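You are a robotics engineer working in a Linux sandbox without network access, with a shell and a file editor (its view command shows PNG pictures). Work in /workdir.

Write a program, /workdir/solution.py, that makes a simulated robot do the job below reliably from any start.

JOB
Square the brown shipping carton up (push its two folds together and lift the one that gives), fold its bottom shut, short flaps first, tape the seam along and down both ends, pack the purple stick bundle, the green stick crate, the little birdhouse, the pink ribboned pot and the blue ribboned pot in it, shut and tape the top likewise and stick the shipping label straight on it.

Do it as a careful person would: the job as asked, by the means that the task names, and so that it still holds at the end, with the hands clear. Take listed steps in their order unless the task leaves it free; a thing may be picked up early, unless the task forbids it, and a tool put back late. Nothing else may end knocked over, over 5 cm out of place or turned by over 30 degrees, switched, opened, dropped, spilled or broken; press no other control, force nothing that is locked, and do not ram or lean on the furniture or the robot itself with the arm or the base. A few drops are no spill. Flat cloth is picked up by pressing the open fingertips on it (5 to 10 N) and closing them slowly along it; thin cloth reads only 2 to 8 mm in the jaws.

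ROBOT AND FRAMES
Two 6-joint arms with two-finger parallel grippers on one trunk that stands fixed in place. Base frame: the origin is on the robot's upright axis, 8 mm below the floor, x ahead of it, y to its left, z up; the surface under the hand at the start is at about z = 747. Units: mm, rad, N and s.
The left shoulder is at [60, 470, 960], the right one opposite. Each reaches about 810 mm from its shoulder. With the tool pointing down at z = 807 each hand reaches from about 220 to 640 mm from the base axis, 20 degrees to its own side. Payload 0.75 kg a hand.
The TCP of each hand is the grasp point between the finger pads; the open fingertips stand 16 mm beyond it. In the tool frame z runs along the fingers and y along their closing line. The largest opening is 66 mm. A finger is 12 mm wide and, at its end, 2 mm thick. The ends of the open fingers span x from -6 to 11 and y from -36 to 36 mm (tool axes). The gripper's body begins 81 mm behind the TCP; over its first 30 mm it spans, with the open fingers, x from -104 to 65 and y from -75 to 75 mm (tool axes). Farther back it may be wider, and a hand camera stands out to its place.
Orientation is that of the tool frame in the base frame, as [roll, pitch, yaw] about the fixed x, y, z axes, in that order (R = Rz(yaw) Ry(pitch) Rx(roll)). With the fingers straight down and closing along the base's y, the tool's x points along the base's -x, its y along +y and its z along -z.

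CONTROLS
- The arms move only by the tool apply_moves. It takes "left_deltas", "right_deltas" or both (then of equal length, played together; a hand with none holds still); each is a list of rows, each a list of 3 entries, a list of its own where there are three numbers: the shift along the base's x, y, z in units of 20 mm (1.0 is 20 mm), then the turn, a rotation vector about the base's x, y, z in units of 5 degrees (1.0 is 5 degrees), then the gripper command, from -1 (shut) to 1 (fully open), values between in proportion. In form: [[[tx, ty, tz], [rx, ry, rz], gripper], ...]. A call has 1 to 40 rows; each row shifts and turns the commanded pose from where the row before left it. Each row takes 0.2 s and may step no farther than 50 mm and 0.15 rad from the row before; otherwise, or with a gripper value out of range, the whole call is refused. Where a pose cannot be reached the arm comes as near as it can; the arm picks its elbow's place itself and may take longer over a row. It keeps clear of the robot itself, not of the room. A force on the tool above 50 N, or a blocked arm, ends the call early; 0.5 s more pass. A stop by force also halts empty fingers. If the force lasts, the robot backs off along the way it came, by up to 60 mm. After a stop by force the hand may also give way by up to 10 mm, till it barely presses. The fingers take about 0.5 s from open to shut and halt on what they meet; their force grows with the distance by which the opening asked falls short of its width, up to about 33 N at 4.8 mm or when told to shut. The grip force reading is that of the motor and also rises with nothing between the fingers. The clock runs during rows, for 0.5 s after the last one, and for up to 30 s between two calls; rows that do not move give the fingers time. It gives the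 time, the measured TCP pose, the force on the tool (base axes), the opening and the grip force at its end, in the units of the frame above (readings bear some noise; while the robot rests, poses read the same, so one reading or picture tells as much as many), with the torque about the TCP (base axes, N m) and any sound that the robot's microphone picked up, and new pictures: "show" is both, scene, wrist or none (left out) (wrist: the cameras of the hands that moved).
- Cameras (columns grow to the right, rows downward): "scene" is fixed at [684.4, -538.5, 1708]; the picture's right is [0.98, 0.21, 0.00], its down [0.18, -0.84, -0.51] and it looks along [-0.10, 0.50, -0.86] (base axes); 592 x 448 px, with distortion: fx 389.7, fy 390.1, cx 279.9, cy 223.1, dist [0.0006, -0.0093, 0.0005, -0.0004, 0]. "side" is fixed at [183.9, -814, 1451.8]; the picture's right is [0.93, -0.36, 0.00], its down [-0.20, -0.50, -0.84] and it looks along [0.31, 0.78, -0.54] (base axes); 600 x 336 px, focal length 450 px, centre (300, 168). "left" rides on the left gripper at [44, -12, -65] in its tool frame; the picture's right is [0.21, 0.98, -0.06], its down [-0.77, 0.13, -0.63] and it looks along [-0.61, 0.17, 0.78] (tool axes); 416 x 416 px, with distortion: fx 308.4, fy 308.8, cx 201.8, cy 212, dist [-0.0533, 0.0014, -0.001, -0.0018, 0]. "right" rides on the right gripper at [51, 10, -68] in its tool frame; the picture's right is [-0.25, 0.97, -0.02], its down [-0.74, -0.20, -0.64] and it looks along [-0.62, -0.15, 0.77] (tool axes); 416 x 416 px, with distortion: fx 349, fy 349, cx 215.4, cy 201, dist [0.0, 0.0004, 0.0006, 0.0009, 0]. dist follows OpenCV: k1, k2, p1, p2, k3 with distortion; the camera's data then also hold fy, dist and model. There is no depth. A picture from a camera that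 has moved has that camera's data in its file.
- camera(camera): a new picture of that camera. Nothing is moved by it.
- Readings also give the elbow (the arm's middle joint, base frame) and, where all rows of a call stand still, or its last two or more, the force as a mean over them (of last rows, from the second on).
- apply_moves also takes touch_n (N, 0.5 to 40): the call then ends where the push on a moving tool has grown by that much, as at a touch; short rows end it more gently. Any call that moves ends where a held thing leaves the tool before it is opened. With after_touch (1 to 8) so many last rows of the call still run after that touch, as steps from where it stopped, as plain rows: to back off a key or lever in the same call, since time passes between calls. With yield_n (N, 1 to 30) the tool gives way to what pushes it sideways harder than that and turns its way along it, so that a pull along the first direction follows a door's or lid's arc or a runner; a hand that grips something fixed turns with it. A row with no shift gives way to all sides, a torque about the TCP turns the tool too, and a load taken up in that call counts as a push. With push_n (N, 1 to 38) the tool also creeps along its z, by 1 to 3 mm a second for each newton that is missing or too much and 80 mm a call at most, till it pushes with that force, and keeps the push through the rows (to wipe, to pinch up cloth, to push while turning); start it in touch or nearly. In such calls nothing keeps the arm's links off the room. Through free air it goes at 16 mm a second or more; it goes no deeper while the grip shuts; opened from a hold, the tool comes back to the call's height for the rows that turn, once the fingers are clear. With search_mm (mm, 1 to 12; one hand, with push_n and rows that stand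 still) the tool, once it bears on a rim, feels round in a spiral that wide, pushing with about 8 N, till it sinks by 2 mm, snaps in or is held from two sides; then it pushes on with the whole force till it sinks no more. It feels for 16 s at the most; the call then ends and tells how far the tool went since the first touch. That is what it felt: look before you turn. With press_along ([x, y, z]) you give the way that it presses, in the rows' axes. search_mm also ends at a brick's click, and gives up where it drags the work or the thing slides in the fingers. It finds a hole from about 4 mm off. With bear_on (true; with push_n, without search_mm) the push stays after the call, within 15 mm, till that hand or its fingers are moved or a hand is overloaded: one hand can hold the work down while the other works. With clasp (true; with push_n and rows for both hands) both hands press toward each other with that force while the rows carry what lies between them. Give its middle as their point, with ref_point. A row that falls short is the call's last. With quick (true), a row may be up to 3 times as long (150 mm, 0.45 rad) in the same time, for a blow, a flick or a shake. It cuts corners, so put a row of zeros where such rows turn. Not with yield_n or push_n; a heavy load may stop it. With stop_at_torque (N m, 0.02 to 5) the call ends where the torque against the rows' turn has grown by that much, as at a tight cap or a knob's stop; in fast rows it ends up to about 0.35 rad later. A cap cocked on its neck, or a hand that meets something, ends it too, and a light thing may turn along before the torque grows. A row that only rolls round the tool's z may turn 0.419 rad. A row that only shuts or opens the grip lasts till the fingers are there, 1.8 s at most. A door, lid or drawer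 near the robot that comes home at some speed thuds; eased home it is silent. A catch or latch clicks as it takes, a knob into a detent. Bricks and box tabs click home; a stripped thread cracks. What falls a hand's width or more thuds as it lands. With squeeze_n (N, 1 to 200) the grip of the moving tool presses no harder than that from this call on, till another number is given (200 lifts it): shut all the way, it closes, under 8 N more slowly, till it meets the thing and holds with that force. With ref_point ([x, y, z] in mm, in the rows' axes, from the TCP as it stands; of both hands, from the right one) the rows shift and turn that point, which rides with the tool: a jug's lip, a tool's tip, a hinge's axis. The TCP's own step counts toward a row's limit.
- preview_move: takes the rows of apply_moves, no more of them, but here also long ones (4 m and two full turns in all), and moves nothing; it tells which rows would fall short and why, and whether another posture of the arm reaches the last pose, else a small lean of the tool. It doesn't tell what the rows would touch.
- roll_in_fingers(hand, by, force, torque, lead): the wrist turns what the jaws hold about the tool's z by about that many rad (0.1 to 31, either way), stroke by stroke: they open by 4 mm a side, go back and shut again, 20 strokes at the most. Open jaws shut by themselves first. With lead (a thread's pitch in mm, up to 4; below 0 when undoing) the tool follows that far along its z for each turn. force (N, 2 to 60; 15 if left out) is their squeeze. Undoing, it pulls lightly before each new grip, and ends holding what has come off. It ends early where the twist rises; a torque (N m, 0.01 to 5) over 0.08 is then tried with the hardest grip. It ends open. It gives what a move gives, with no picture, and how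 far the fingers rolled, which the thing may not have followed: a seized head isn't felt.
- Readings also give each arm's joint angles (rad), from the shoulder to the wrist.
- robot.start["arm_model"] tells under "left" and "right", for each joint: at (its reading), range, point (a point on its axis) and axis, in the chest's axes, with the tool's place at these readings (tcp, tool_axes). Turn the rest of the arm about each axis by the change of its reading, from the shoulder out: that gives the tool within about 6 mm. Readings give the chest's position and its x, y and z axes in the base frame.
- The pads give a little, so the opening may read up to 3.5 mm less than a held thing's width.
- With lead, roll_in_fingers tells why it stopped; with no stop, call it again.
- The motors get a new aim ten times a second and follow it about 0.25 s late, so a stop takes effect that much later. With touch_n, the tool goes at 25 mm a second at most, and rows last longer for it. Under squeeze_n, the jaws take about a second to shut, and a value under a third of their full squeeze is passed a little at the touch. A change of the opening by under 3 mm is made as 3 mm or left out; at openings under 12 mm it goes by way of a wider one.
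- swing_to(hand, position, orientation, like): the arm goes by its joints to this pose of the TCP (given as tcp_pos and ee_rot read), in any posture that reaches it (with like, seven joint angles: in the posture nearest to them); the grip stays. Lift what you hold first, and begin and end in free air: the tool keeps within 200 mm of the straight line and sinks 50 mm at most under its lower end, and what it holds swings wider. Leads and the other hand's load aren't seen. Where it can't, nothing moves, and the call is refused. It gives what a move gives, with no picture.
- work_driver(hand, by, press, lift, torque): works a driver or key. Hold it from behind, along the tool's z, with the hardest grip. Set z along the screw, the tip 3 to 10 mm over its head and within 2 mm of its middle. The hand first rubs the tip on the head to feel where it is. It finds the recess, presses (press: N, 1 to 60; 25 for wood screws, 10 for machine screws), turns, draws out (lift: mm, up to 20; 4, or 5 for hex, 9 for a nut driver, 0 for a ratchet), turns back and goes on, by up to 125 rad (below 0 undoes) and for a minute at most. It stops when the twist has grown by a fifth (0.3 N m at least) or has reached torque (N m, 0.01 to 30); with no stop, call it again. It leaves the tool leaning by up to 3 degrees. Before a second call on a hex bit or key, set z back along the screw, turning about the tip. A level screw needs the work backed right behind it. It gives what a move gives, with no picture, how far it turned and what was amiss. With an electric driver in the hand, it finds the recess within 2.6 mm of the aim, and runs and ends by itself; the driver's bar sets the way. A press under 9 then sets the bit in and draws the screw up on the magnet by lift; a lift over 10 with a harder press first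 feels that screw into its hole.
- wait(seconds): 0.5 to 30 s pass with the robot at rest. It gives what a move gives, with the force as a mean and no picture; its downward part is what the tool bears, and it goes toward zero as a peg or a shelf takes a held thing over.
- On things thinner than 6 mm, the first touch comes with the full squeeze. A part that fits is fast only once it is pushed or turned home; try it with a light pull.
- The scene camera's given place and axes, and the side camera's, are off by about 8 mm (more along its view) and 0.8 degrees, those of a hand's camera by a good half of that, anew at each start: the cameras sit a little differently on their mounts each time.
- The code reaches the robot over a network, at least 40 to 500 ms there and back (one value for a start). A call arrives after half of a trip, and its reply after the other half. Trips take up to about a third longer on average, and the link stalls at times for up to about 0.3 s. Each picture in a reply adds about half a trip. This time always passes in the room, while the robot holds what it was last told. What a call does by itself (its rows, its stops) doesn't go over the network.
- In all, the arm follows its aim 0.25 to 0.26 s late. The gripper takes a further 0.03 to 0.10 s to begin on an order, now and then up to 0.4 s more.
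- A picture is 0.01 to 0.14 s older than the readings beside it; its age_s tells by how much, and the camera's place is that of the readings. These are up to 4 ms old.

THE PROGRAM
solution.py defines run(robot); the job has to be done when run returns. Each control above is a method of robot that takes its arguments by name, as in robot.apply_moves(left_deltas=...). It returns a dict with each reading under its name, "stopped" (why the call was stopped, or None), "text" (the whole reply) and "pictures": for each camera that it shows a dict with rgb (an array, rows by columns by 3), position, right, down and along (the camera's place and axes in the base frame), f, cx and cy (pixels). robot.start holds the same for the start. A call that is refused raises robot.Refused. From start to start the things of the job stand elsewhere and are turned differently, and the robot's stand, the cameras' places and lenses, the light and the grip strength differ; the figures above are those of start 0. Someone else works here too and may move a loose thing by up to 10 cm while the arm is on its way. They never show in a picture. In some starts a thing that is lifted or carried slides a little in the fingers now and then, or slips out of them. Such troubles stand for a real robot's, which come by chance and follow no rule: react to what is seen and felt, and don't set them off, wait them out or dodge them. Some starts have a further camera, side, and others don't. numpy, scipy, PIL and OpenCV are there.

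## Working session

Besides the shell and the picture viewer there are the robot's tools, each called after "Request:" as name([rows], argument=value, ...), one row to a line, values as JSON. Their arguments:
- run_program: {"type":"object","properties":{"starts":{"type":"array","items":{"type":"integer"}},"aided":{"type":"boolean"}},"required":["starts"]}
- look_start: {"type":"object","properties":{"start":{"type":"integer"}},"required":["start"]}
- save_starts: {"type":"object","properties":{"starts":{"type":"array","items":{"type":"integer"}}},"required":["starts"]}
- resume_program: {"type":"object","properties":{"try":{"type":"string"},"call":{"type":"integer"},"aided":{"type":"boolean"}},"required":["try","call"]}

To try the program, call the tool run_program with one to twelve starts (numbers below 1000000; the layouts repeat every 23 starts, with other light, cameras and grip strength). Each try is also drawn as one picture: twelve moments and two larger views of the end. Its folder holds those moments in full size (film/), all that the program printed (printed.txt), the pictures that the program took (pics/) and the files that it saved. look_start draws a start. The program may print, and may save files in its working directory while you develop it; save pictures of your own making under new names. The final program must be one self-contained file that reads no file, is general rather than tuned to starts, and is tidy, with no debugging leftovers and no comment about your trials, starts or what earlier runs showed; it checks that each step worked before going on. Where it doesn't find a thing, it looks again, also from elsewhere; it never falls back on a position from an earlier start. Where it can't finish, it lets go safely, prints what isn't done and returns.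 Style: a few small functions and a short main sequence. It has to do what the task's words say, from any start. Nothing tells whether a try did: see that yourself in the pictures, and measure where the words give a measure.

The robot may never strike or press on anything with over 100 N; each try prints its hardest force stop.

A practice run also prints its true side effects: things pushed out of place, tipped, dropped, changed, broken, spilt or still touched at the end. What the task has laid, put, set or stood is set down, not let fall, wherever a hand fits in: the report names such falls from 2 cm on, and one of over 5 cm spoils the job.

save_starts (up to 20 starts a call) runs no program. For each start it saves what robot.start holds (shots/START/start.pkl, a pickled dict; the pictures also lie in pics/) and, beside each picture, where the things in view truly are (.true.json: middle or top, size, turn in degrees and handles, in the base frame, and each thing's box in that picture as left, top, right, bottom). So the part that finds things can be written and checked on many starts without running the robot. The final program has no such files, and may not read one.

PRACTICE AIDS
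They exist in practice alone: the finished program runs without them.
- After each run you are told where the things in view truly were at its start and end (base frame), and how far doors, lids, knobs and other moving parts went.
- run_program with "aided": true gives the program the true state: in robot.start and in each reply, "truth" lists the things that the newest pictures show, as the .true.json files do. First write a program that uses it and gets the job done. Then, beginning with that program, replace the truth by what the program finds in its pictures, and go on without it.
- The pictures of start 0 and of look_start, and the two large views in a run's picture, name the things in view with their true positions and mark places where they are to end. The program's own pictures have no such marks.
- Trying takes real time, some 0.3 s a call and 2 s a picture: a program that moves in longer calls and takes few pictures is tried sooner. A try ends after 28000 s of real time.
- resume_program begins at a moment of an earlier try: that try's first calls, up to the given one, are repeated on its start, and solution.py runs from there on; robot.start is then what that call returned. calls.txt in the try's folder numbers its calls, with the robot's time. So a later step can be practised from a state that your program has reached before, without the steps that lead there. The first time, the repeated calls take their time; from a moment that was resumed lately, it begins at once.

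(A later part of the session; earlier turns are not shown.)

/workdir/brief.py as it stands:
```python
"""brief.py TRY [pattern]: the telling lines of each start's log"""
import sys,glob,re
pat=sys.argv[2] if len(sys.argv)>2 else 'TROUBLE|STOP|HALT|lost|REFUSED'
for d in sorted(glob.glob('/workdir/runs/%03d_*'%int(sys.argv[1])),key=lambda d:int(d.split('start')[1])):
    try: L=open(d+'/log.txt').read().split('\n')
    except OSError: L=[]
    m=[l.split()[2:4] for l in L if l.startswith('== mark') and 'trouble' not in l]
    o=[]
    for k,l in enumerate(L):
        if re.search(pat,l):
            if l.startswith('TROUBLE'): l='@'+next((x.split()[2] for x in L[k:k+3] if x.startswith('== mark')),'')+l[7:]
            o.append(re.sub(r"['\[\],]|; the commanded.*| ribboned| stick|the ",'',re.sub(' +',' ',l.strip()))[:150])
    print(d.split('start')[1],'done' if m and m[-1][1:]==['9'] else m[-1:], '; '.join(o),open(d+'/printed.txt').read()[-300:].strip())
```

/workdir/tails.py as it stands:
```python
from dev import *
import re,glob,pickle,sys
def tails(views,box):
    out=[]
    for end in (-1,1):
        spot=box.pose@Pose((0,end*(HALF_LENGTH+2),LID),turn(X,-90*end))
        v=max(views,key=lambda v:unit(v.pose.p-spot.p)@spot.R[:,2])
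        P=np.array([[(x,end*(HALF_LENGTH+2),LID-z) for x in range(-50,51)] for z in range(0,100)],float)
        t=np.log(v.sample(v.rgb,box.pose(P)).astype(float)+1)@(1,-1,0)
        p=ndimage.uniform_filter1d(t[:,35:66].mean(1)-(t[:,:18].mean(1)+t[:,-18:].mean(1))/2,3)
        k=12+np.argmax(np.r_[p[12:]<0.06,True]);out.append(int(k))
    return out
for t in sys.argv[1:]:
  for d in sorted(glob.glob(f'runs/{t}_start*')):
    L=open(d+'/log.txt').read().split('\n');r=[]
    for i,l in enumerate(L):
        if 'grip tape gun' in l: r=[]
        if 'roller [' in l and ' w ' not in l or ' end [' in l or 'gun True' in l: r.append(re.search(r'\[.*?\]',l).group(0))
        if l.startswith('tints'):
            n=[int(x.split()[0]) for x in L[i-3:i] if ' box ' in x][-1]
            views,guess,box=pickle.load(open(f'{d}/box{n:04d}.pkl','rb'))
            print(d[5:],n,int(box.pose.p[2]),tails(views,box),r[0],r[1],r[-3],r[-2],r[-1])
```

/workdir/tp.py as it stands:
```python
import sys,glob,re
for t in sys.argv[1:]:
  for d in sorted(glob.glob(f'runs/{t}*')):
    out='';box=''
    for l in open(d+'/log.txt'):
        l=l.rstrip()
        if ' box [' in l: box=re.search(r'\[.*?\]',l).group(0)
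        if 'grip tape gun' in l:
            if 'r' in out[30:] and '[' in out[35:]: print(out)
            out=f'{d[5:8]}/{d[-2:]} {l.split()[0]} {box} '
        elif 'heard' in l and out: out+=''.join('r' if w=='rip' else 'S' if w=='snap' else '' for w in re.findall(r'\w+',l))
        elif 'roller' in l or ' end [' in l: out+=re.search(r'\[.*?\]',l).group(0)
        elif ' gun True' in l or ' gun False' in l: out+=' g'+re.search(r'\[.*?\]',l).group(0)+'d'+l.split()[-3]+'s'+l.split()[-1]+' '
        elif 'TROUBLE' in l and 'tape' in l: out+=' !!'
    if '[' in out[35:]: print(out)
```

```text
truly, parts that move: brown shipping carton back bottom flap turns from 90 (shut) to 0 (open) degrees: 0 at the start, -4.8 to 90.3 on the way, 90 at the end; brown shipping carton back wall turns from 90 (shut) to 0 (open) degrees: 178 at the start, 89.4 to 178 on the way, 90.7 at the end; brown shipping carton front bottom flap turns from 90 (shut) to 0 (open) degrees: 0 at the start, 0 to 90.3 on the way, 90 at the end; brown shipping carton left bottom flap turns from 90 (shut) to 0 (open) degrees: 0 at the start, -0.2 to 98.7 on the way, 89.7 at the end; brown shipping carton left wall turns from 90 (shut) to 0 (open) degrees: 2 at the start, 2 to 90.6 on the way, 89.3 at the end; brown shipping carton back top flap turns from 90 (shut) to 0 (open) degrees: 0 at the start, -82.1 to 90.3 on the way, 90.2 at the end; brown shipping carton front top flap turns from 90 (shut) to 0 (open) degrees: 0 at the start, -86.1 to 90.3 on the way, 90.2 at the end; brown shipping carton left top flap turns from 90 (shut) to 0 (open) degrees: 0 at the start, -81.6 to 98.3 on the way, 89.9 at the end

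start 76: the program ran to its end; ended at 2395 s after 1039 calls; force stops 0; side effects: none; picture: runs/121_start76/film.png
truly, at the start (base frame, mm): brown shipping carton middle [428.0, 75.0, 735.0], turned -85.0 degrees; purple stick bundle middle [338.0, 268.0, 745.0], turned -67.0 degrees; brown shipping carton inside top [383.0, 71.0, 821.0], turned -85.0 degrees; green stick crate middle [441.0, 288.0, 749.0], turned 172.0 degrees; little birdhouse middle [619.0, 356.0, 764.0], turned -35.0 degrees; pink ribboned pot middle [545.0, 378.0, 763.0], turned -1.0 degrees; blue ribboned pot middle [417.0, 375.0, 763.0], turned -140.0 degrees; shipping label middle [727.0, -279.0, 808.0], turned -89.0 degrees; brown shipping carton back bottom flap middle [349.0, -103.0, 744.0], turned to 0.0 degrees (shut 90.0, open 0.0); brown shipping carton front bottom flap middle [334.0, 67.0, 735.0], turned to 0.0 degrees (shut 90.0, open 0.0); brown shipping carton back wall middle [442.0, -95.0, 744.0], turned to 178.0 degrees (shut 90.0, open 0.0); brown shipping carton left bottom flap middle [335.0, 102.0, 741.0], turned to 0.0 degrees (shut 90.0, open 0.0); brown shipping carton left wall middle [425.0, 110.0, 741.0], turned to 2.0 degrees (shut 90.0, open 0.0); brown shipping carton back top flap middle [536.0, -87.0, 744.0], turned to 0.0 degrees (shut 90.0, open 0.0); brown shipping carton front top flap middle [521.0, 83.0, 735.0], turned to 0.0 degrees (shut 90.0, open 0.0); brown shipping carton left top flap middle [514.0, 117.0, 741.0], turned to 0.0 degrees (shut 90.0, open 0.0)
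truly, at the end (base frame, mm): brown shipping carton middle [458.0, 21.0, 785.0], turned -35.0 degrees; purple stick bundle middle [404.0, -59.0, 752.0], turned -95.0 degrees; brown shipping carton inside top [409.0, -50.0, 741.0], turned -35.0 degrees; green stick crate middle [460.0, -54.0, 756.0], turned 176.0 degrees; little birdhouse middle [355.0, -2.0, 771.0], turned 145.0 degrees; pink ribboned pot middle [448.0, -122.0, 770.0], turned -121.0 degrees; blue ribboned pot middle [342.0, -61.0, 770.0], turned 96.0 degrees; shipping label middle [386.0, -81.0, 838.0], turned 56.0 degrees; teal satin reel middle [460.0, -522.0, 741.0], turned -88.0 degrees; red tape gun middle [484.0, -291.0, 762.0], turned -7.0 degrees; orange satin reel middle [468.0, -600.0, 741.0], turned -88.0 degrees; brown shipping carton back top flap middle [387.0, -88.0, 836.0], turned to 90.1 degrees (shut 90.0, open 0.0); brown shipping carton back wall middle [362.0, -123.0, 785.0], turned to 91.1 degrees (shut 90.0, open 0.0)
truly, parts that move: brown shipping carton back bottom flap turns from 90 (shut) to 0 (open) degrees: 0 at the start, -4 to 90.3 on the way, 90 at the end; brown shipping carton front bottom flap turns from 90 (shut) to 0 (open) degrees: 0 at the start, 0 to 90.3 on the way, 90 at the end; brown shipping carton back wall turns from 90 (shut) to 0 (open) degrees: 178 at the start, 90.1 to 178 on the way, 91.1 at the end; brown shipping carton left bottom flap turns from 90 (shut) to 0 (open) degrees: 0 at the start, 0 to 99.4 on the way, 89.7 at the end; brown shipping carton left wall turns from 90 (shut) to 0 (open) degrees: 2 at the start, 2 to 89.9 on the way, 88.9 at the end; brown shipping carton back top flap turns from 90 (shut) to 0 (open) degrees: 0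 at the start, -82.2 to 90.3 on the way, 90.1 at the end; brown shipping carton front top flap turns from 90 (shut) to 0 (open) degrees: 0 at the start, -82.3 to 90.3 on the way, 90.1 at the end; brown shipping carton left top flap turns from 90 (shut) to 0 (open) degrees: 0 at the start, -79 to 98.3 on the way, 89.9 at the end

start 77: the program ran to its end; ended at 2416 s after 1230 calls; force stops 0; side effects: none; picture: runs/121_start77/film.png
truly, at the start (base frame, mm): brown shipping carton middle [468.0, 18.0, 741.0], turned -109.0 degrees; purple stick bundle middle [356.0, 221.0, 751.0], turned -153.0 degrees; brown shipping carton inside top [426.0, 33.0, 827.0], turned -109.0 degrees; green stick crate middle [577.0, 159.0, 755.0], turned 60.0 degrees; little birdhouse middle [522.0, 293.0, 770.0], turned -19.0 degrees; pink ribboned pot middle [514.0, 184.0, 769.0], turned -129.0 degrees; blue ribboned pot middle [291.0, 123.0, 769.0], turned -174.0 degrees; shipping label middle [684.0, -391.0, 814.0], turned -89.0 degrees; brown shipping carton left bottom flap middle [395.0, 81.0, 748.0], turned to 0.0 degrees (shut 90.0, open 0.0); brown shipping carton back bottom flap middle [323.0, -111.0, 751.0], turned to 0.0 degrees (shut 90.0, open 0.0); brown shipping carton left wall middle [480.0, 51.0, 748.0], turned to 2.0 degrees (shut 90.0, open 0.0); brown shipping carton front bottom flap middle [379.0, 49.0, 741.0], turned to 0.0 degrees (shut 90.0, open 0.0); brown shipping carton right bottom flap middle [315.0, -145.0, 744.0], turned to -0.0 degrees (shut 90.0, open 0.0); brown shipping carton back wall middle [411.0, -142.0, 751.0], turned to 178.0 degrees (shut 90.0, open 0.0); brown shipping carton right wall middle [400.0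, -176.0, 744.0], turned to 2.0 degrees (shut 90.0, open 0.0); brown shipping carton left top flap middle [564.0, 21.0, 748.0], turned to 0.0 degrees (shut 90.0, open 0.0)
truly, at the end (base frame, mm): brown shipping carton middle [447.0, 23.0, 791.0], turned -41.0 degrees; purple stick bundle middle [362.0, -44.0, 757.0], turned 62.0 degrees; brown shipping carton inside top [390.0, -42.0, 747.0], turned -41.0 degrees; green stick crate middle [402.0, -97.0, 762.0], turned -87.0 degrees; little birdhouse middle [325.0, 14.0, 777.0], turned 138.0 degrees; pink ribboned pot middle [468.0, -75.0, 777.0], turned -154.0 degrees; blue ribboned pot middle [433.0, -10.0, 773.0], turned -14.0 degrees; shipping label middle [360.0, -63.0, 844.0], turned 48.0 degrees; red tape gun middle [466.0, -360.0, 768.0], turned -9.0 degrees; teal satin reel middle [356.0, -606.0, 747.0], turned -74.0 degrees; brown shipping carton back top flap middle [363.0, -76.0, 842.0], turned to 90.1 degrees (shut 90.0, open 0.0); brown shipping carton back wall middle [335.0, -109.0, 791.0], turned to 90.7 degrees (shut 90.0, open 0.0); orange satin reel middle [402.0, -703.0, 747.0], turned -90.0 degrees
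truly, parts that move: brown shipping carton left bottom flap turns from 90 (shut) to 0 (open) degrees: 0 at the start, 0 to 95.4 on the way, 89.7 at the end; brown shipping carton back bottom flap turns from 90 (shut) to 0 (open) degrees: 0 at the start, -3.6 to 90.3 on the way, 90 at the end; brown shipping carton left wall turns from 90 (shut) to 0 (open) degrees: 2 at the start, 2 to 89.8 on the way, 89.3 at the end; brown shipping carton front bottom flap turns from 90 (shut) to 0 (open) degrees: 0 at the start, 0 to 90.3 on the way, 90 at the end; brown shipping carton right bottom flap turns from 90 (shut) to 0 (open) degrees: -0 at the start, -0.5 to 95.4 on the way, 89.7 at the end; brown shipping carton back wall turns from 90 (shut) to 0 (open) degrees: 178 at the start, 90.2 to 178 on the way, 90.7 at the end; brown shipping carton right wall turns from 90 (shut) to 0 (open) degrees: 2 at the start, 2 to 89.8 on the way, 89.3 at the end; brown shipping carton left top flap turns from 90 (shut) to 0 (open) degrees: 0 at the start, -77.2 to 97.7 on the way, 89.9 at the end

start 78: the program ran to its end; ended at 2798 s after 1328 calls; force stops 0; side effects: none; picture: runs/121_start78/film.png
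truly, at the start (base frame, mm): brown shipping carton middle [428.0, -75.0, 740.0], turned -80.0 degrees; purple stick bundle middle [654.0, -129.0, 750.0], turned 3.0 degrees; brown shipping carton inside top [384.0, -83.0, 827.0], turned -80.0 degrees; green stick crate middle [449.0, 122.0, 754.0], turned -139.0 degrees; little birdhouse middle [482.0, 278.0, 769.0], turned -1.0 degrees; pink ribboned pot middle [349.0, 119.0, 769.0], turned 18.0 degrees; blue ribboned pot middle [621.0, 177.0, 769.0], turned -132.0 degrees; shipping label middle [717.0, -431.0, 814.0], turned -98.0 degrees; orange satin reel middle [502.0, -736.0, 746.0], turned -87.0 degrees; teal satin reel middle [516.0, -656.0, 746.0], turned -127.0 degrees; ribbon post middle [503.0, -842.0, 792.0], turned -87.0 degrees; brown shipping carton left bottom flap middle [334.0, -57.0, 747.0], turned to 0.0 degrees (shut 90.0, open 0.0); brown shipping carton left wall middle [422.0, -41.0, 747.0], turned to 2.0 degrees (shut 90.0, open 0.0); brown shipping carton front bottom flap middle [336.0, -92.0, 740.0], turned to 0.0 degrees (shut 90.0, open 0.0); brown shipping carton left top flap middle [511.0, -25.0, 747.0], turned to 0.0 degrees (shut 90.0, open 0.0); red tape gun middle [467.0, -438.0, 767.0], turned -18.0 degrees
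truly, at the end (base frame, mm): brown shipping carton middle [455.0, 23.0, 791.0], turned -39.0 degrees; purple stick bundle middle [409.0, -70.0, 756.0], turned 22.0 degrees; brown shipping carton inside top [401.0, -45.0, 746.0], turned -39.0 degrees; green stick crate middle [407.0, -8.0, 760.0], turned 36.0 degrees; little birdhouse middle [452.0, -120.0, 777.0], turned -53.0 degrees; pink ribboned pot middle [324.0, -47.0, 776.0], turned -57.0 degrees; blue ribboned pot middle [347.0, 27.0, 776.0], turned -6.0 degrees; shipping label middle [373.0, -70.0, 843.0], turned 52.0 degrees; red tape gun middle [470.0, -436.0, 767.0], turned -18.0 degrees; brown shipping carton back top flap middle [375.0, -80.0, 841.0], turned to 90.1 degrees (shut 90.0, open 0.0); brown shipping carton back wall middle [348.0, -114.0, 791.0], turned to 90.7 degrees (shut 90.0, open 0.0)
truly, parts that move: brown shipping carton left bottom flap turns from 90 (shut) to 0 (open) degrees: 0 at the start, 0 to 96.1 on the way, 89.7 at the end; brown shipping carton left wall turns from 90 (shut) to 0 (open) degrees: 2 at the start, 2 to 89.6 on the way, 89.3 at the end; brown shipping carton front bottom flap turns from 90 (shut) to 0 (open) degrees: 0 at the start, 0 to 90.3 on the way, 90 at the end; brown shipping carton left top flap turns from 90 (shut) to 0 (open) degrees: 0 at the start, -79.9 to 97 on the way, 89.9 at the end; brown shipping carton back bottom flap turns from 90 (shut) to 0 (open) degrees: 0 at the start, -3.2 to 90.3 on the way, 90 at the end; brown shipping carton back wall turns from 90 (shut) to 0 (open) degrees: 178 at the start, 90.4 to 178 on the way, 90.7 at the end; brown shipping carton front top flap turns from 90 (shut) to 0 (open) degrees: 0 at the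 start, -84.8 to 90.3 on the way, 90.1 at the end; light switch rocker turns from -7 (shut) to 7 (open) degrees: 7 at the start, 7 to 7 on the way, 7 at the end

start 79: the program ran to its end; ended at 2204 s after 953 calls; force stops 0; side effects: none; picture: runs/121_start79/film.png
truly, at the start (base frame, mm): brown shipping carton middle [439.0, 58.0, 747.0], turned -91.0 degrees; purple stick bundle middle [347.0, 356.0, 757.0], turned 67.0 degrees; brown shipping carton inside top [395.0, 59.0, 833.0], turned -91.0 degrees; green stick crate middle [499.0, 278.0, 761.0], turned -31.0 degrees; little birdhouse middle [406.0, 254.0, 776.0], turned 35.0 degrees; pink ribboned pot middle [663.0, 344.0, 775.0], turned 87.0 degrees; blue ribboned pot middle [325.0, 216.0, 775.0], turned -178.0 degrees; shipping label middle [692.0, -323.0, 820.0], turned -94.0 degrees; brown shipping carton back bottom flap middle [342.0, -110.0, 756.0], turned to 0.0 degrees (shut 90.0, open 0.0); brown shipping carton back wall middle [436.0, -111.0, 756.0], turned to 178.0 degrees (shut 90.0, open 0.0); brown shipping carton right bottom flap middle [345.0, -145.0, 750.0], turned to -0.0 degrees (shut 90.0, open 0.0); brown shipping carton right wall middle [435.0, -147.0, 750.0], turned to 2.0 degrees (shut 90.0, open 0.0); brown shipping carton front bottom flap middle [345.0, 60.0, 747.0], turned to 0.0 degrees (shut 90.0, open 0.0); brown shipping carton left bottom flap middle [350.0, 95.0, 753.0], turned to 0.0 degrees (shut 90.0, open 0.0); brown shipping carton left wall middle [440.0, 94.0, 753.0], turned to 2.0 degrees (shut 90.0, open 0.0); brown shipping carton back top flap middle [530.0, -113.0, 756.0], turned to 0.0 degrees (shut 90.0, open 0.0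)
truly, at the end (base frame, mm): brown shipping carton middle [452.0, 24.0, 797.0], turned -42.0 degrees; purple stick bundle middle [401.0, -77.0, 763.0], turned -74.0 degrees; green stick crate middle [335.0, -9.0, 768.0], turned -164.0 degrees; little birdhouse middle [466.0, -53.0, 783.0], turned 166.0 degrees; pink ribboned pot middle [411.0, 10.0, 781.0], turned 162.0 degrees; blue ribboned pot middle [354.0, -70.0, 781.0], turned 69.0 degrees; shipping label middle [364.0, -68.0, 850.0], turned 49.0 degrees; red tape gun middle [473.0, -327.0, 774.0], turned -22.0 degrees; teal satin reel middle [442.0, -565.0, 753.0], turned -66.0 degrees; brown shipping carton back top flap middle [365.0, -74.0, 848.0], turned to 90.2 degrees (shut 90.0, open 0.0); brown shipping carton back wall middle [336.0, -106.0, 797.0], turned to 90.9 degrees (shut 90.0, open 0.0); orange satin reel middle [504.0, -621.0, 753.0], turned -86.0 degrees; brown shipping carton right top flap middle [452.0, -95.0, 844.0], turned to 89.9 degrees (shut 90.0, open 0.0)
truly, parts that move: brown shipping carton back bottom flap turns from 90 (shut) to 0 (open) degrees: 0 at the start, -4.2 to 90.3 on the way, 90 at the end; brown shipping carton back wall turns from 90 (shut) to 0 (open) degrees: 178 at the start, 89.2 to 178 on the way, 90.9 at the end; brown shipping carton right bottom flap turns from 90 (shut) to 0 (open) degrees: -0 at the start, -0 to 96.9 on the way, 89.7 at the end; brown shipping carton right wall turns from 90 (shut) to 0 (open) degrees: 2 at the start, 2 to 90.8 on the way, 89.1 at the end; brown shipping carton front bottom flap turns from 90 (shut) to 0 (open) degrees: 0 at the start, 0 to 90.3 on the way, 90 at the end; brown shipping carton left bottom flap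 turns from 90 (shut) to 0 (open) degrees: 0 at the start, 0 to 100.5 on the way, 89.7 at the end; brown shipping carton left wall turns from 90 (shut) to 0 (open) degrees: 2 at the start, 2 to 90.8 on the way, 89.1 at the end; brown shipping carton back top flap turns from 90 (shut) to 0 (open) degrees: 0 at the start, -80.6 to 90.3 on the way, 90.2 at the end

start 80: the program ran to its end; ended at 2310 s after 1100 calls; force stops 0; side effects: none; picture: runs/121_start80/film.png
truly, at the start (base frame, mm): brown shipping carton middle [464.0, 150.0, 738.0], turned -89.0 degrees; purple stick bundle middle [642.0, 385.0, 748.0], turned 125.0 degrees; brown shipping carton inside top [420.0, 150.0, 825.0], turned -89.0 degrees; green stick crate middle [304.0, 442.0, 752.0], turned -94.0 degrees; little birdhouse middle [466.0, 471.0, 767.0], turned -131.0 degrees; pink ribboned pot middle [507.0, 379.0, 767.0], turned -117.0 degrees; blue ribboned pot middle [675.0, 169.0, 767.0], turned -46.0 degrees; shipping label middle [673.0, -260.0, 811.0], turned -89.0 degrees; brown shipping carton back bottom flap middle [374.0, -21.0, 748.0], turned to 0.0 degrees (shut 90.0, open 0.0); brown shipping carton back wall middle [468.0, -19.0, 748.0], turned to 178.0 degrees (shut 90.0, open 0.0); brown shipping carton front bottom flap middle [370.0, 148.0, 738.0], turned to 0.0 degrees (shut 90.0, open 0.0); brown shipping carton left bottom flap middle [374.0, 184.0, 745.0], turned to 0.0 degrees (shut 90.0, open 0.0); brown shipping carton back top flap middle [562.0, -17.0, 748.0], turned to 0.0 degrees (shut 90.0, open 0.0); brown shipping carton left wall middle [463.0, 186.0, 745.0], turned to 2.0 degrees (shut 90.0, open 0.0); red tape gun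 middle [432.0, -259.0, 765.0], turned 48.0 degrees; brown shipping carton front top flap middle [558.0, 152.0, 738.0], turned to 0.0 degrees (shut 90.0, open 0.0)
truly, at the end (base frame, mm): brown shipping carton middle [454.0, 122.0, 789.0], turned -39.0 degrees; purple stick bundle middle [390.0, 44.0, 755.0], turned 81.0 degrees; brown shipping carton inside top [399.0, 55.0, 744.0], turned -39.0 degrees; green stick crate middle [448.0, 40.0, 759.0], turned 171.0 degrees; little birdhouse middle [339.0, 114.0, 774.0], turned 141.0 degrees; pink ribboned pot middle [329.0, 47.0, 774.0], turned 115.0 degrees; blue ribboned pot middle [431.0, -20.0, 774.0], turned -89.0 degrees; shipping label middle [369.0, 23.0, 841.0], turned 51.0 degrees; teal satin reel middle [465.0, -467.0, 744.0], turned -89.0 degrees; orange satin reel middle [472.0, -545.0, 744.0], turned -89.0 degrees; red tape gun middle [428.0, -260.0, 765.0], turned 48.0 degrees; brown shipping carton left top flap middle [339.0, 104.0, 835.0], turned to 89.9 degrees (shut 90.0, open 0.0); brown shipping carton left wall middle [305.0, 131.0, 789.0], turned to 89.2 degrees (shut 90.0, open 0.0); ribbon post middle [469.0, -650.0, 790.0], turned -89.0 degrees; brown shipping carton front top flap middle [427.0, 89.0, 839.0], turned to 90.1 degrees (shut 90.0, open 0.0)
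truly, parts that move: brown shipping carton back bottom flap turns from 90 (shut) to 0 (open) degrees: 0 at the start, -4.4 to 90.3 on the way, 90 at the end; brown shipping carton back wall turns from 90 (shut) to 0 (open) degrees: 178 at the start, 89.3 to 178 on the way, 90.8 at the end; brown shipping carton front bottom flap turns from 90 (shut) to 0 (open) degrees: 0 at the start, 0 to 90.3 on the way, 90 at the end; brown shipping carton left bottom flap turns from 90 (shut) to 0 (open) degrees: 0 at the start, 0 to 99 on the way, 89.7 at the end; brown shipping carton back top flap turns from 90 (shut) to 0 (open) degrees: 0 at the start, -82.1 to 90.3 on the way, 90.1 at the end; brown shipping carton left wall turns from 90 (shut) to 0 (open) degrees: 2 at the start, 2 to 90.7 on the way, 89.2 at the end; brown shipping carton front top flap turns from 90 (shut) to 0 (open) degrees: 0 at the start, -84.2 to 90.3 on the way, 90.1 at the end; brown shipping carton left top flap turns from 90 (shut) to 0 (open) degrees: 0 at the start, -78.5 to 98.5 on the way, 89.9 at the end

start 84: the program ran to its end; ended at 2442 s after 1031 calls; force stops 0; side effects: none; picture: runs/121_start84/film.png
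truly, at the start (base frame, mm): brown shipping carton middle [430.0, 166.0, 739.0], turned -83.0 degrees; purple stick bundle middle [391.0, 466.0, 749.0], turned -142.0 degrees; brown shipping carton inside top [385.0, 161.0, 825.0], turned -83.0 degrees; green stick crate middle [623.0, 100.0, 753.0], turned -50.0 degrees; little birdhouse middle [326.0, 334.0, 768.0], turned 167.0 degrees; pink ribboned pot middle [628.0, 271.0, 767.0], turned -175.0 degrees; blue ribboned pot middle [523.0, 345.0, 767.0], turned 66.0 degrees; shipping label middle [676.0, -223.0, 812.0], turned -83.0 degrees; brown shipping carton back bottom flap middle [356.0, -13.0, 749.0], turned to 0.0 degrees (shut 90.0, open 0.0); brown shipping carton back wall middle [449.0, -2.0, 749.0], turned to 178.0 degrees (shut 90.0, open 0.0); brown shipping carton front bottom flap middle [336.0, 156.0, 739.0], turned to 0.0 degrees (shut 90.0, open 0.0); brown shipping carton left bottom flap middle [336.0, 191.0, 746.0], turned to 0.0 degrees (shut 90.0, open 0.0); brown shipping carton back top flap middle [542.0, 8.0, 749.0], turned to 0.0 degrees (shut 90.0, open 0.0); brown shipping carton left wall middle [426.0, 201.0, 746.0], turned to 2.0 degrees (shut 90.0, open 0.0); brown shipping carton front top flap middle [523.0, 177.0, 739.0], turned to 0.0 degrees (shut 90.0, open 0.0); red tape gun middle [449.0, -238.0, 766.0], turned 2.0 degrees
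truly, at the end (base frame, mm): brown shipping carton middle [441.0, 21.0, 789.0], turned -40.0 degrees; purple stick bundle middle [398.0, -23.0, 756.0], turned -177.0 degrees; brown shipping carton inside top [385.0, -45.0, 745.0], turned -40.0 degrees; green stick crate middle [439.0, -91.0, 760.0], turned -40.0 degrees; little birdhouse middle [311.0, 3.0, 775.0], turned 140.0 degrees; pink ribboned pot middle [358.0, -85.0, 771.0], turned 68.0 degrees; blue ribboned pot middle [380.0, 25.0, 775.0], turned -63.0 degrees; shipping label middle [358.0, -67.0, 842.0], turned 50.0 degrees; teal satin reel middle [446.0, -472.0, 745.0], turned -117.0 degrees; red tape gun middle [463.0, -255.0, 766.0], turned 1.0 degrees; orange satin reel middle [517.0, -543.0, 745.0], turned -124.0 degrees; brown shipping carton back top flap middle [359.0, -80.0, 840.0], turned to 90.1 degrees (shut 90.0, open 0.0); brown shipping carton back wall middle [331.0, -113.0, 789.0], turned to 91.1 degrees (shut 90.0, open 0.0); ribbon post middle [510.0, -630.0, 791.0], turned -83.0 degrees
truly, parts that move: brown shipping carton back bottom flap turns from 90 (shut) to 0 (open) degrees: 0 at the start, -4.1 to 90.3 on the way, 90 at the end; brown shipping carton back wall turns from 90 (shut) to 0 (open) degrees: 178 at the start, 90.4 to 178 on the way, 91.1 at the end; brown shipping carton front bottom flap turns from 90 (shut) to 0 (open) degrees: 0 at the start, 0 to 90.3 on the way, 90 at the end; brown shipping carton left bottom flap turns from 90 (shut) to 0 (open) degrees: 0 at the start, -0.9 to 93.4 on the way, 89.7 at the end; brown shipping carton back top flap turns from 90 (shut) to 0 (open) degrees: 0 at the start, -80.2 to 90.3 on the way, 90.1 at the end; brown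 shipping carton left wall turns from 90 (shut) to 0 (open) degrees: 2 at the start, 2 to 89.6 on the way, 88.9 at the end; brown shipping carton front top flap turns from 90 (shut) to 0 (open) degrees: 0 at the start, -81 to 90.3 on the way, 90.1 at the end; brown shipping carton left top flap turns from 90 (shut) to 0 (open) degrees: 0 at the start, -74.5 to 90.8 on the way, 89.8 at the end
```

```bash
cd /workdir && python3 brief.py 121 'TROUBLE|HALT|lost|STOP.*force' | cut -c1-420
```

```text
70 [['802', '6']] @927 no tape comes off roll run_tape81 lay_tape57 expect_tape46 expect23; @981 no tape comes off roll run_tape81 lay_tape57 expect_tape46 expect23; lost at 3 0 75; @1011 tape gun slipped from fingers run_tape80 travel171 flip_wrist161 follow154 play37 lose46; @1079 no tape comes off roll run_tape81 lay_tape57 expect_tape46 expect23; @1093 no tape comes off roll seal11 tape_seam94 persist58 run_tape8
71 done @441 tape does not cover seam and both ends seal11 tape_seam99 expect_tape46 expect23 
72 done  
73 done  
74 done  
75 done !! STOP call 708 stopped in row 1 (left hand): force on tool passed its limit at 50 N (readings are from after the; @709 stopped in row 1 (left hand): force on tool passed its limit at 50 N (readings are from after stop) 
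76 done  
77 done @222 green crate is not where it was make_room99 <genexpr>99 put_aside76 pick_up106 close_in90 expect23 
78 done @504 tape does not cover seam and both ends seal11 tape_seam99 expect_tape46 expect23; @925 left arm has no room for its work pack89 stow62 pick_up104 approach40 plan102 choose125 
79 done  
80 done  
84 done  
```

```bash
cd /workdir && python3 tp.py 121 | cut -c1-260; python3 tails.py 121 | cut -c1-150; grep -E 'stowed|stowage' runs/121_start74/log.txt
```

```text
121/70 352 [413 -35 885]  g[0 1 -3]d-4s1 r[-2 -124 -2]rrrr[-6 -44 14]rr[-8 20 14]rrrr[-6 156 6][-3 121 -48]S[-3 112 -46]rS[-1 107 -39] g[7 -5 2]d-0s-10 
121/70 1161 [404 -49 802]  g[-7 0 -28]d-55s6 [2 -111 -3][3 -97 3][3 -85 6] !!
121/71 370 [418 -40 874]  g[-1 -1 -7]d-4s1 r[-1 -126 -2]Srrrr[-7 -43 15]rr[-7 21 14]rrrr[-5 156 3]rr[-4 128 -48]S g[5 2 -6]d-3s-4  !!
121/71 489 [420 -40 874]  g[-6 -1 -5]d-0s0 rr[-1 -126 -2]rrr[-6 -44 10]rr[-7 21 10]rrrr[-3 156 4]rr[-3 127 -48]S g[-1 2 -6]d0s-3 
121/71 1052 [394 -57 790]  g[-5 -2 -4]d1s-0 rr[-3 -128 -8]rrr[-8 -44 9]rr[-7 20 10]rrrrr[-5 155 6]rr[-5 127 -47]S g[-2 2 -5]d-1s-3 
121/72 377 [390 -31 886]  g[1 -4 2]d0s1 rr[-3 -131 -6]rrrr[-7 -44 16]rr[-3 20 15]rrrrr[-6 155 5]rrr[-1 128 -46]S g[2 -3 -1]d-0s-4 
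121/72 938 [388 -45 802]  g[1 -3 1]d1s0 rr[-4 -132 -10]rrrr[-7 -44 14]rr[-9 18 14]rrrrr[-6 155 7]rrSr[-5 129 -47]S g[3 -3 -2]d-1s-3 
121/73 415 [400 -40 873]  g[-1 0 -3]d0s0 rr[-5 -133 -6]rrrr[-10 -41 12]rr[-6 23 12]rrrrr[-7 155 7]rrr[-6 135 -49]S g[-2 2 -2]d0s-2 
121/73 1002 [386 -52 789]  g[-1 -1 -3]d0s-0 rr[-5 -133 -6]rrrr[-7 -43 12]rr[-7 21 12]rrrrr[-6 155 7]rrr[-5 132 -47]S g[-1 1 -1]d1s-2 
121/74 399 [390 -32 867]  g[-1 0 -4]d0s-1 rr[-4 -135 -7]rrrr[-7 -43 16]rr[-3 21 16]rrrrr[-6 156 5]rr[-4 136 -48]S g[3 -3 1]d0s-1 
121/74 967 [391 -42 784]  g[-3 -1 -5]d0s-1 rr[-4 -134 -8]rrrr[-8 -44 13]rr[-8 19 13]rrrrr[-6 154 6]rrr[-5 133 -46]S g[0 -2 -1]d-0s-1 
121/75 489 [390 -32 871]  g[2 2 3]d1s-0 rr[-3 -134 -7]rrrr[-7 -43 15]rr[-3 22 15]rrrrr[-6 155 5]rrr[-4 136 -50]S g[1 6 1]d1s-2 
121/75 1114 [396 -43 787]  g[4 1 3]d1s-1 rr[-3 -135 -8]rrrr[-5 -43 17]rr[-6 20 17]rrrrr[-3 155 8]rrr[-3 137 -47]SrS g[3 6 1]d-0s-1 
121/76 333 [411 -32 867]  g[3 -2 0]d1s0 rr[-2 -129 -4]rrrr[-5 -44 18]rr[-6 21 17]rrrr[-4 156 4]rr[-3 129 -48]S g[5 -3 4]d1s-3 
121/76 871 [408 -54 783]  g[0 -4 -3]d1s-0 rr[-3 -131 -6]rrrr[-6 -44 14]rr[-7 20 15]rrrr[-5 155 6]rrSr[-6 128 -48]S g[3 -4 2]d0s-4 
121/77 477 [387 -39 881]  g[0 0 -3]d-0s-1 rr[-3 -129 -3]rrrr[-7 -44 12]rr[-5 22 11]rrrrr[-3 156 6]rr[-3 130 -48]S g[1 2 -4]d-0s-6 
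121/77 1073 [390 -44 797]  g[1 2 -2]d2s0 rr[-4 -128 -7]rrrr[-7 -42 12]rr[-8 21 12]rrrr[-5 156 8]rrrSr[-5 130 -49]S g[1 2 -3]d1s-4 
121/78 435 [398 -34 876]  g[0 -1 -3]d-2s0 rr[-2 -126 -4]rrrr[-7 -44 13]rr[-6 21 14]rrrr[-6 156 4]r[-3 125 -47]S g[1 -2 -1]d-1s-5  !!
121/78 540 [400 -36 876]  g[-2 -1 -2]d-1s-0 rr[-2 -125 -2]rrrr[-6 -45 12]rr[-7 20 12]rrrr[-6 156 6]r[-2 125 -46]S g[0 -2 1]d0s-6 
121/78 1183 [392 -49 792]  g[-2 0 -2]d-1s1 rr[-3 -124 -7]rrrr[-7 -45 11]rr[-9 21 11]rrrr[-4 156 9]rr[-4 126 -47]S g[0 -1 0]d-0s-4 
121/79 285 [393 -35 885]  g[-1 -5 -5]d-2s-0 rr[-3 -135 -8]rrrr[-9 -45 11]rr[-4 19 12]rrrrr[-6 155 6]rrr[-3 134 -46]S g[-1 -2 -5]d-2s-2 
121/79 814 [391 -43 801]  g[3 -5 -4]d1s-0 rr[-4 -136 -9]rrrr[-6 -46 16]rr[-8 19 15]rrrrr[-5 155 6]rrr[-4 135 -47]SrS g[3 -2 -4]d0s-2 
121/80 356 [412 -38 874]  g[0 -3 5]d0s-1 rr[-2 -130 -7]rrrr[-5 -42 14]rr[-7 22 13]rrrr[-5 156 5]rr[-5 129 -49]S g[0 -2 -1]d0s-3 
121/80 907 [395 -50 790]  g[2 -4 3]d0s-1 rr[-5 -128 -8]rrrrr[-7 -41 14]rr[-7 22 14]rrr[-6 155 6]rrSr[-5 126 -46]S g[3 -5 -1]d1s-5 
121/84 336 [391 -33 880]  g[-1 1 -3]d2s-0 rr[-2 -129 -5]rrrr[-8 -43 13]rr[-5 21 13]rrrrr[-4 153 5]rrr[-2 130 -49]S g[0 1 -4]d2s-4 
121/84 880 [387 -47 796]  g[0 0 -6]d1s-1 rr[-5 -129 -6]rrr[-7 -44 12]rr[-9 21 12]rrrrr[-5 155 7]rrr[-5 130 -47]SrS g[0 1 -6]d1s-4 
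121_start70 437 885 [61, 12] [0 1 -3] [-2 -124 -2] [-3 112 -46] [-1 107 -39] [7 -5 2]
121_start71 440 873 [12, 65] [-1 -1 -7] [-1 -126 -2] [-5 156 3] [-4 128 -48] [5 2 -6]
121_start71 558 873 [66, 65] [-6 -1 -5] [-1 -126 -2] [-3 156 4] [-3 127 -48] [-1 2 -6]
121_start71 1114 790 [71, 48] [-5 -2 -4] [-3 -128 -8] [-5 155 6] [-5 127 -47] [-2 2 -5]
121_start72 441 886 [65, 63] [1 -4 2] [-3 -131 -6] [-6 155 5] [-1 128 -46] [2 -3 -1]
121_start72 1010 802 [46, 100] [1 -3 1] [-4 -132 -10] [-6 155 7] [-5 129 -47] [3 -3 -2]
121_start73 484 872 [67, 67] [-1 0 -3] [-5 -133 -6] [-7 155 7] [-6 135 -49] [-2 2 -2]
121_start73 1070 789 [46, 100] [-1 -1 -3] [-5 -133 -6] [-6 155 7] [-5 132 -47] [-1 1 -1]
121_start74 467 867 [63, 62] [-1 0 -4] [-4 -135 -7] [-6 156 5] [-4 136 -48] [3 -3 1]
121_start74 1031 783 [100, 100] [-3 -1 -5] [-4 -134 -8] [-6 154 6] [-5 133 -46] [0 -2 -1]
121_start75 557 870 [60, 62] [2 2 3] [-3 -134 -7] [-6 155 5] [-4 136 -50] [1 6 1]
121_start75 1183 787 [100, 100] [4 1 3] [-3 -135 -8] [-3 155 8] [-3 137 -47] [3 6 1]
121_start76 404 866 [65, 62] [3 -2 0] [-2 -129 -4] [-4 156 4] [-3 129 -48] [5 -3 4]
121_start76 942 782 [100, 100] [0 -4 -3] [-3 -131 -6] [-5 155 6] [-6 128 -48] [3 -4 2]
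121_start77 544 880 [43, 68] [0 0 -3] [-3 -129 -3] [-3 156 6] [-3 130 -48] [1 2 -4]
121_start77 1140 797 [43, 100] [1 2 -2] [-4 -128 -7] [-5 156 8] [-5 130 -49] [1 2 -3]
121_start78 503 876 [64, 23] [0 -1 -3] [-2 -126 -4] [-6 156 4] [-3 125 -47] [1 -2 -1]
121_start78 606 876 [64, 42] [-2 -1 -2] [-2 -125 -2] [-6 156 6] [-2 125 -46] [0 -2 1]
121_start78 1250 792 [100, 43] [-2 0 -2] [-3 -124 -7] [-4 156 9] [-4 126 -47] [0 -1 0]
121_start79 349 884 [46, 63] [-1 -5 -5] [-3 -135 -8] [-6 155 6] [-3 134 -46] [-1 -2 -5]
121_start79 884 801 [45, 100] [3 -5 -4] [-4 -136 -9] [-5 155 6] [-4 135 -47] [3 -2 -4]
121_start80 424 873 [63, 64] [0 -3 5] [-2 -130 -7] [-5 156 5] [-5 129 -49] [0 -2 -1]
121_start80 969 789 [43, 100] [2 -4 3] [-5 -128 -8] [-6 155 6] [-5 126 -46] [3 -5 -1]
121_start84 408 880 [64, 67] [-1 1 -3] [-2 -129 -5] [-4 153 5] [-2 130 -49] [0 1 -4]
121_start84 945 796 [100, 100] [0 0 -6] [-5 -129 -6] [-5 155 7] [-5 130 -47] [0 1 -6]
stowage 5.5 l-15[12 0 -60] l-30[-36 -48 -135] l-15[-12 84 90] l15[48 36 165] l-42[36 -84 -60]
   stowed True [2 1 12] tilt 0
   stowed True [1 -4 16] tilt 0
   stowed True [0 -3 31] tilt 0
   stowed True [5 -3 30] tilt 8
   stowed True [8 6 39] tilt 32
```

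```bash
cd /workdir && grep -B12 -A6 'STOP call 708' runs/121_start75/log.txt | grep -v '  true' | cut -c1-330; grep -B8 -A9 'no room' runs/121_start78/log.txt | grep -v '  true' | cut -c1-200
```

```text
643 near 0.98
664 box [377 -47 787] moved [3 0] 0 shear 0 [-43 -39 -41 -39] 0.97 4
669 saw+ purple stick bundle [380 187 735] -27 0.87 err [0 0]
673 saw+ green stick crate [535 122 735] -3 0.90 err [1 0]
678 saw+ little birdhouse [613 79 735] 66 0.89 err [-2 1]
682 saw+ pink ribboned pot [621 176 735] 1 0.98 err [0 -1]
689 saw+ blue ribboned pot [629 -201 735] -1 0.98 err [2 1]
stowage 5.5 l-42[0 -48 -90] l-15[36 48 15] l-30[-48 48 165] l-30[48 -12 -30] r-30[-48 -36 180]
696 saw purple stick bundle [381 187 735] -27 0.68 err [0 0]
   closer 0.82 [-2.9  0.4]
   lag [-3.   0.5 -2.9] centred -0.5
!! STOP call 708 stopped in row 1 (left hand): the force on the tool passed its limit at 50 N (the readings are from after the 
TROUBLE stopped in row 1 (left hand): the force on the tool passed its limit at 50 N (the readings are from after the stop); the commanded pose is now the measured one ['pack89', 'stow62', 'pick_up106', 'close_in95', 'settle82', 'play34', 'expect23']
== mark 709 trouble
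741 box [378 -48 787] moved [1 -1] -0 shear 0 [-43 -39 -40 -38] 0.98 4
745 saw+ purple stick bundle [380 187 735] -27 0.87 err [0 -1]
749 saw+ green stick crate [534 122 735] -4 0.91 err [0 0]
   closer 0.93 [ 1.5 -1.9]
   lag [0.3 0.9 1. ] centred -0.9
887 grip little birdhouse left 45.0
   stowed True [0 -4 32] tilt 0
912 box [378 -45 792] moved [0 0] -0 shear 0 [-44 -38 -42 -41] 0.97 4
919 saw pink ribboned pot [188 223 740] 0 0.00 err [-179 85]
924 saw+ pink ribboned pot [369 142 740] 0 0.97 err [2 5]
TROUBLE the left arm has no room for its work ['pack89', 'stow62', 'pick_up104', 'approach40', 'plan102', 'choose125']
== mark 925 trouble
951 box [374 -51 792] moved [-4 -6] 3 shear 0 [-45 -31 -42 -40] 0.97 4
955 saw+ pink ribboned pot [370 140 740] 0 0.95 err [3 3]
962 saw+ blue ribboned pot [616 174 740] 1 0.96 err [3 1]
stowage 3.5 l-30[-48 48 165] l15[24 84 -105]
970 saw pink ribboned pot [372 139 740] 0 0.94 err [5 1]
   closer 0.91 [-0.1 -0.1]
   lag [ 0.7 -1.6  0.6] centred 2.2
```

```bash
cd /workdir && wc -l src/*.py && cat src/i_tape.py
```

```text
  297 src/a_arm.py
  114 src/b_shapes.py
  175 src/c_rig.py
  149 src/d_camera.py
  284 src/e_sight.py
  151 src/f_carry.py
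  174 src/g_square.py
  143 src/h_fold.py
   99 src/i_tape.py
   90 src/j_pack.py
   74 src/k_label.py
  131 src/l_clear.py
   74 src/m_main.py
 1955 total


# ---------------------------------------------------------------- taping

ROLLER = vec(140, -50, 0)
# The roller's place along the seam and above the lid, the gun's tilt, and its push along the seam and upward.
UP_FIRST_END = [(-185, 30, -30), (-175, -36, -30), (-150, -36, -30), (-136, -36, -30, 7), (-136, -6, -30, 7, 2)]
ONTO_LID = [(-136, 8, -30, 3, 2), (-135, 25, -30, 0, 2), (-113, 25, -30, 1, 1), (-111, 15, -28, 1, -6), (-50, 15, 0, 2, -7)]
TO_MIDDLE = [(15, 15, 0, 2, -7)]
TO_LAST_END = [(70, 15, 15, 2, -7), (116, 15, 40, 2, -6), (130, 15, 48, 2), (147, 12, 52, 2)]
DOWN_LAST_END = [(147, -4, 55, 0, -1), (136, -6, 55, -7, -1), (136, -22, 55, -7, -1), (136, -42, 52, -7, -1)]
TEARING_OFF = [(150, -32, 48), (155, 30, 30), (160, 85, 20)]
RETURNING = [(60, 90, 10), (-100, 90, -15)]
# Allowances for the gun's head sagging sideways in the fingers; the next one is used once tape has missed the seam.
SAGS = (3, 3, 10, -3)


def rolling(box, rows):
    """Steps that lead the gun's roller in the plane of the seam; it tapes toward the left wall."""
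    def step(along, height, tilt, forward=0, upward=0):
        gun = box.pose @ placed(ROLLER, vec(0, along, LID + height), turn(X, -tilt) @ axes(-X, x=-Z))
        return Step(gun @ GUN_GRIP, None, box.pose.R @ vec(0, forward, upward))

    return [step(*row) for row in rows]


def take_gun(rig):
    pick_up(rig, rig.right, "tape gun", [GUN_GRIP])
    expect(rig.right.width < 22.7, "the tape gun sits askew in the fingers")
    rig.right.contact = GUN_GRIP.inv(ROLLER)
    hoist(rig, rig.right)


def step_aside(rig):
    """Moves the hand on the seam to a place beside it, out of the gun's path."""
    left, box = rig.left, rig.carton
    way = rig.choose(left, (pressing(box.pose((62, 45, LID)), OPEN, 20, box.pose.yaw + heading, GRIPPING_SLANT, -1) for heading in (0, 15, 30)),
                     ("carton", "other arm"))
    rig.go(left, left.goal, left.goal + Z * 35, speed=60)
    rig.travel({left: way})
    rig.go(left, way[0], speed=60)


def expect_tape(rig, laid, complaint):
    rig.sags.rotate(0 if laid else -1)
    expect(laid, complaint)


def lay_tape(rig, way, pushes=(1,)):
    """Rolls the gun along a way, with each of these shares of its push until tape is heard coming off the roll."""
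    for push in pushes:
        rig.heard.clear()
        braced(rig, rig.right, way, 35, push)
        log('   roller',ints(rig.carton.pose.inv(rig.right.pose(rig.right.contact))-Z*LID))
        if any("rip" in sounds for sounds in rig.heard):
            return
    expect_tape(rig, False, "no tape comes off the roll")


def tape_tints(views, box):
    """At spots along the seam and down both ends: how much redder the seam looks than the card beside it."""
    spots = [Pose((0, along, LID)) for along in range(-108, 109, 12)]
    spots += [Pose((0, end * (HALF_LENGTH + 2), LID - down), turn(X, -90 * end)) for end in (-1, 1) for down in (18, 30)]
    patches = np.array([grid(x + np.arange(-8, 9, 2), range(-5, 6), (0,)) for x in (-12, 12, -40, 40)])
    tints = np.zeros(len(spots))
    for (k, spot), view in product(enumerate(box.pose @ spot for spot in spots), views):
        if unit(view.pose.p - spot.p) @ spot.R[:, 2] > 0.25:
            clear = view.sample(evidence(view, "brown pale red"), spot(patches)).min(1) > 0.5
            tint = np.log(view.sample(view.rgb, spot(patches)).mean(1) + 1) @ (1, -1, 0)
            tints[k] = max(tints[k], *(tint[:2] - tint[2:]) * clear[:2] * clear[2:])
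    return tints


def run_tape(rig):
    """Tapes up one end, along the seam that the left hand holds shut, and down the other end."""
    left, right = rig.arms
    box = rig.carton.but(pose=rig.carton.pose @ Pose(-X * rig.sags[0]))
    rig.go(left, Step(left.aim, None, Z * min(left.force[2], -20)))
    take_gun(rig)
    rig.travel({right: rolling(box, UP_FIRST_END + ONTO_LID + TO_LAST_END + DOWN_LAST_END)});gun_in_hand(rig)
    lay_tape(rig, rolling(box, UP_FIRST_END), (1, 1.5, 2))
    lay_tape(rig, rolling(box, ONTO_LID))
    lay_tape(rig, rolling(box, TO_MIDDLE))
    step_aside(rig)
    lay_tape(rig, rolling(box, TO_LAST_END))
    lay_tape(rig, rolling(box, DOWN_LAST_END), (1, 1.5, 2))
    braced(rig, right, rolling(box, TEARING_OFF), speed=35);gun_in_hand(rig)
    rig.go(right, rolling(box, RETURNING))


def tape_seam(rig, space):
    """Tapes the seam, puts the gun back clear of a space and makes sure that the tape is all there."""
    left, right = rig.arms
    persist(rig, run_tape, [right])
    rig.go(left, left.goal, left.goal + Z * 60)
    park(rig, left)
    put_back(rig, right, rig.gun_home, space)
    views = see_shut(rig, rig.arms);log('tints',ints(tape_tints(views, rig.carton)[[0,9,18,19,20,21,22]]*100) if views[0] else '')
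    expect_tape(rig, tape_tints(views, rig.carton).min() > 0.05, "the tape does not cover the seam and both ends")
```

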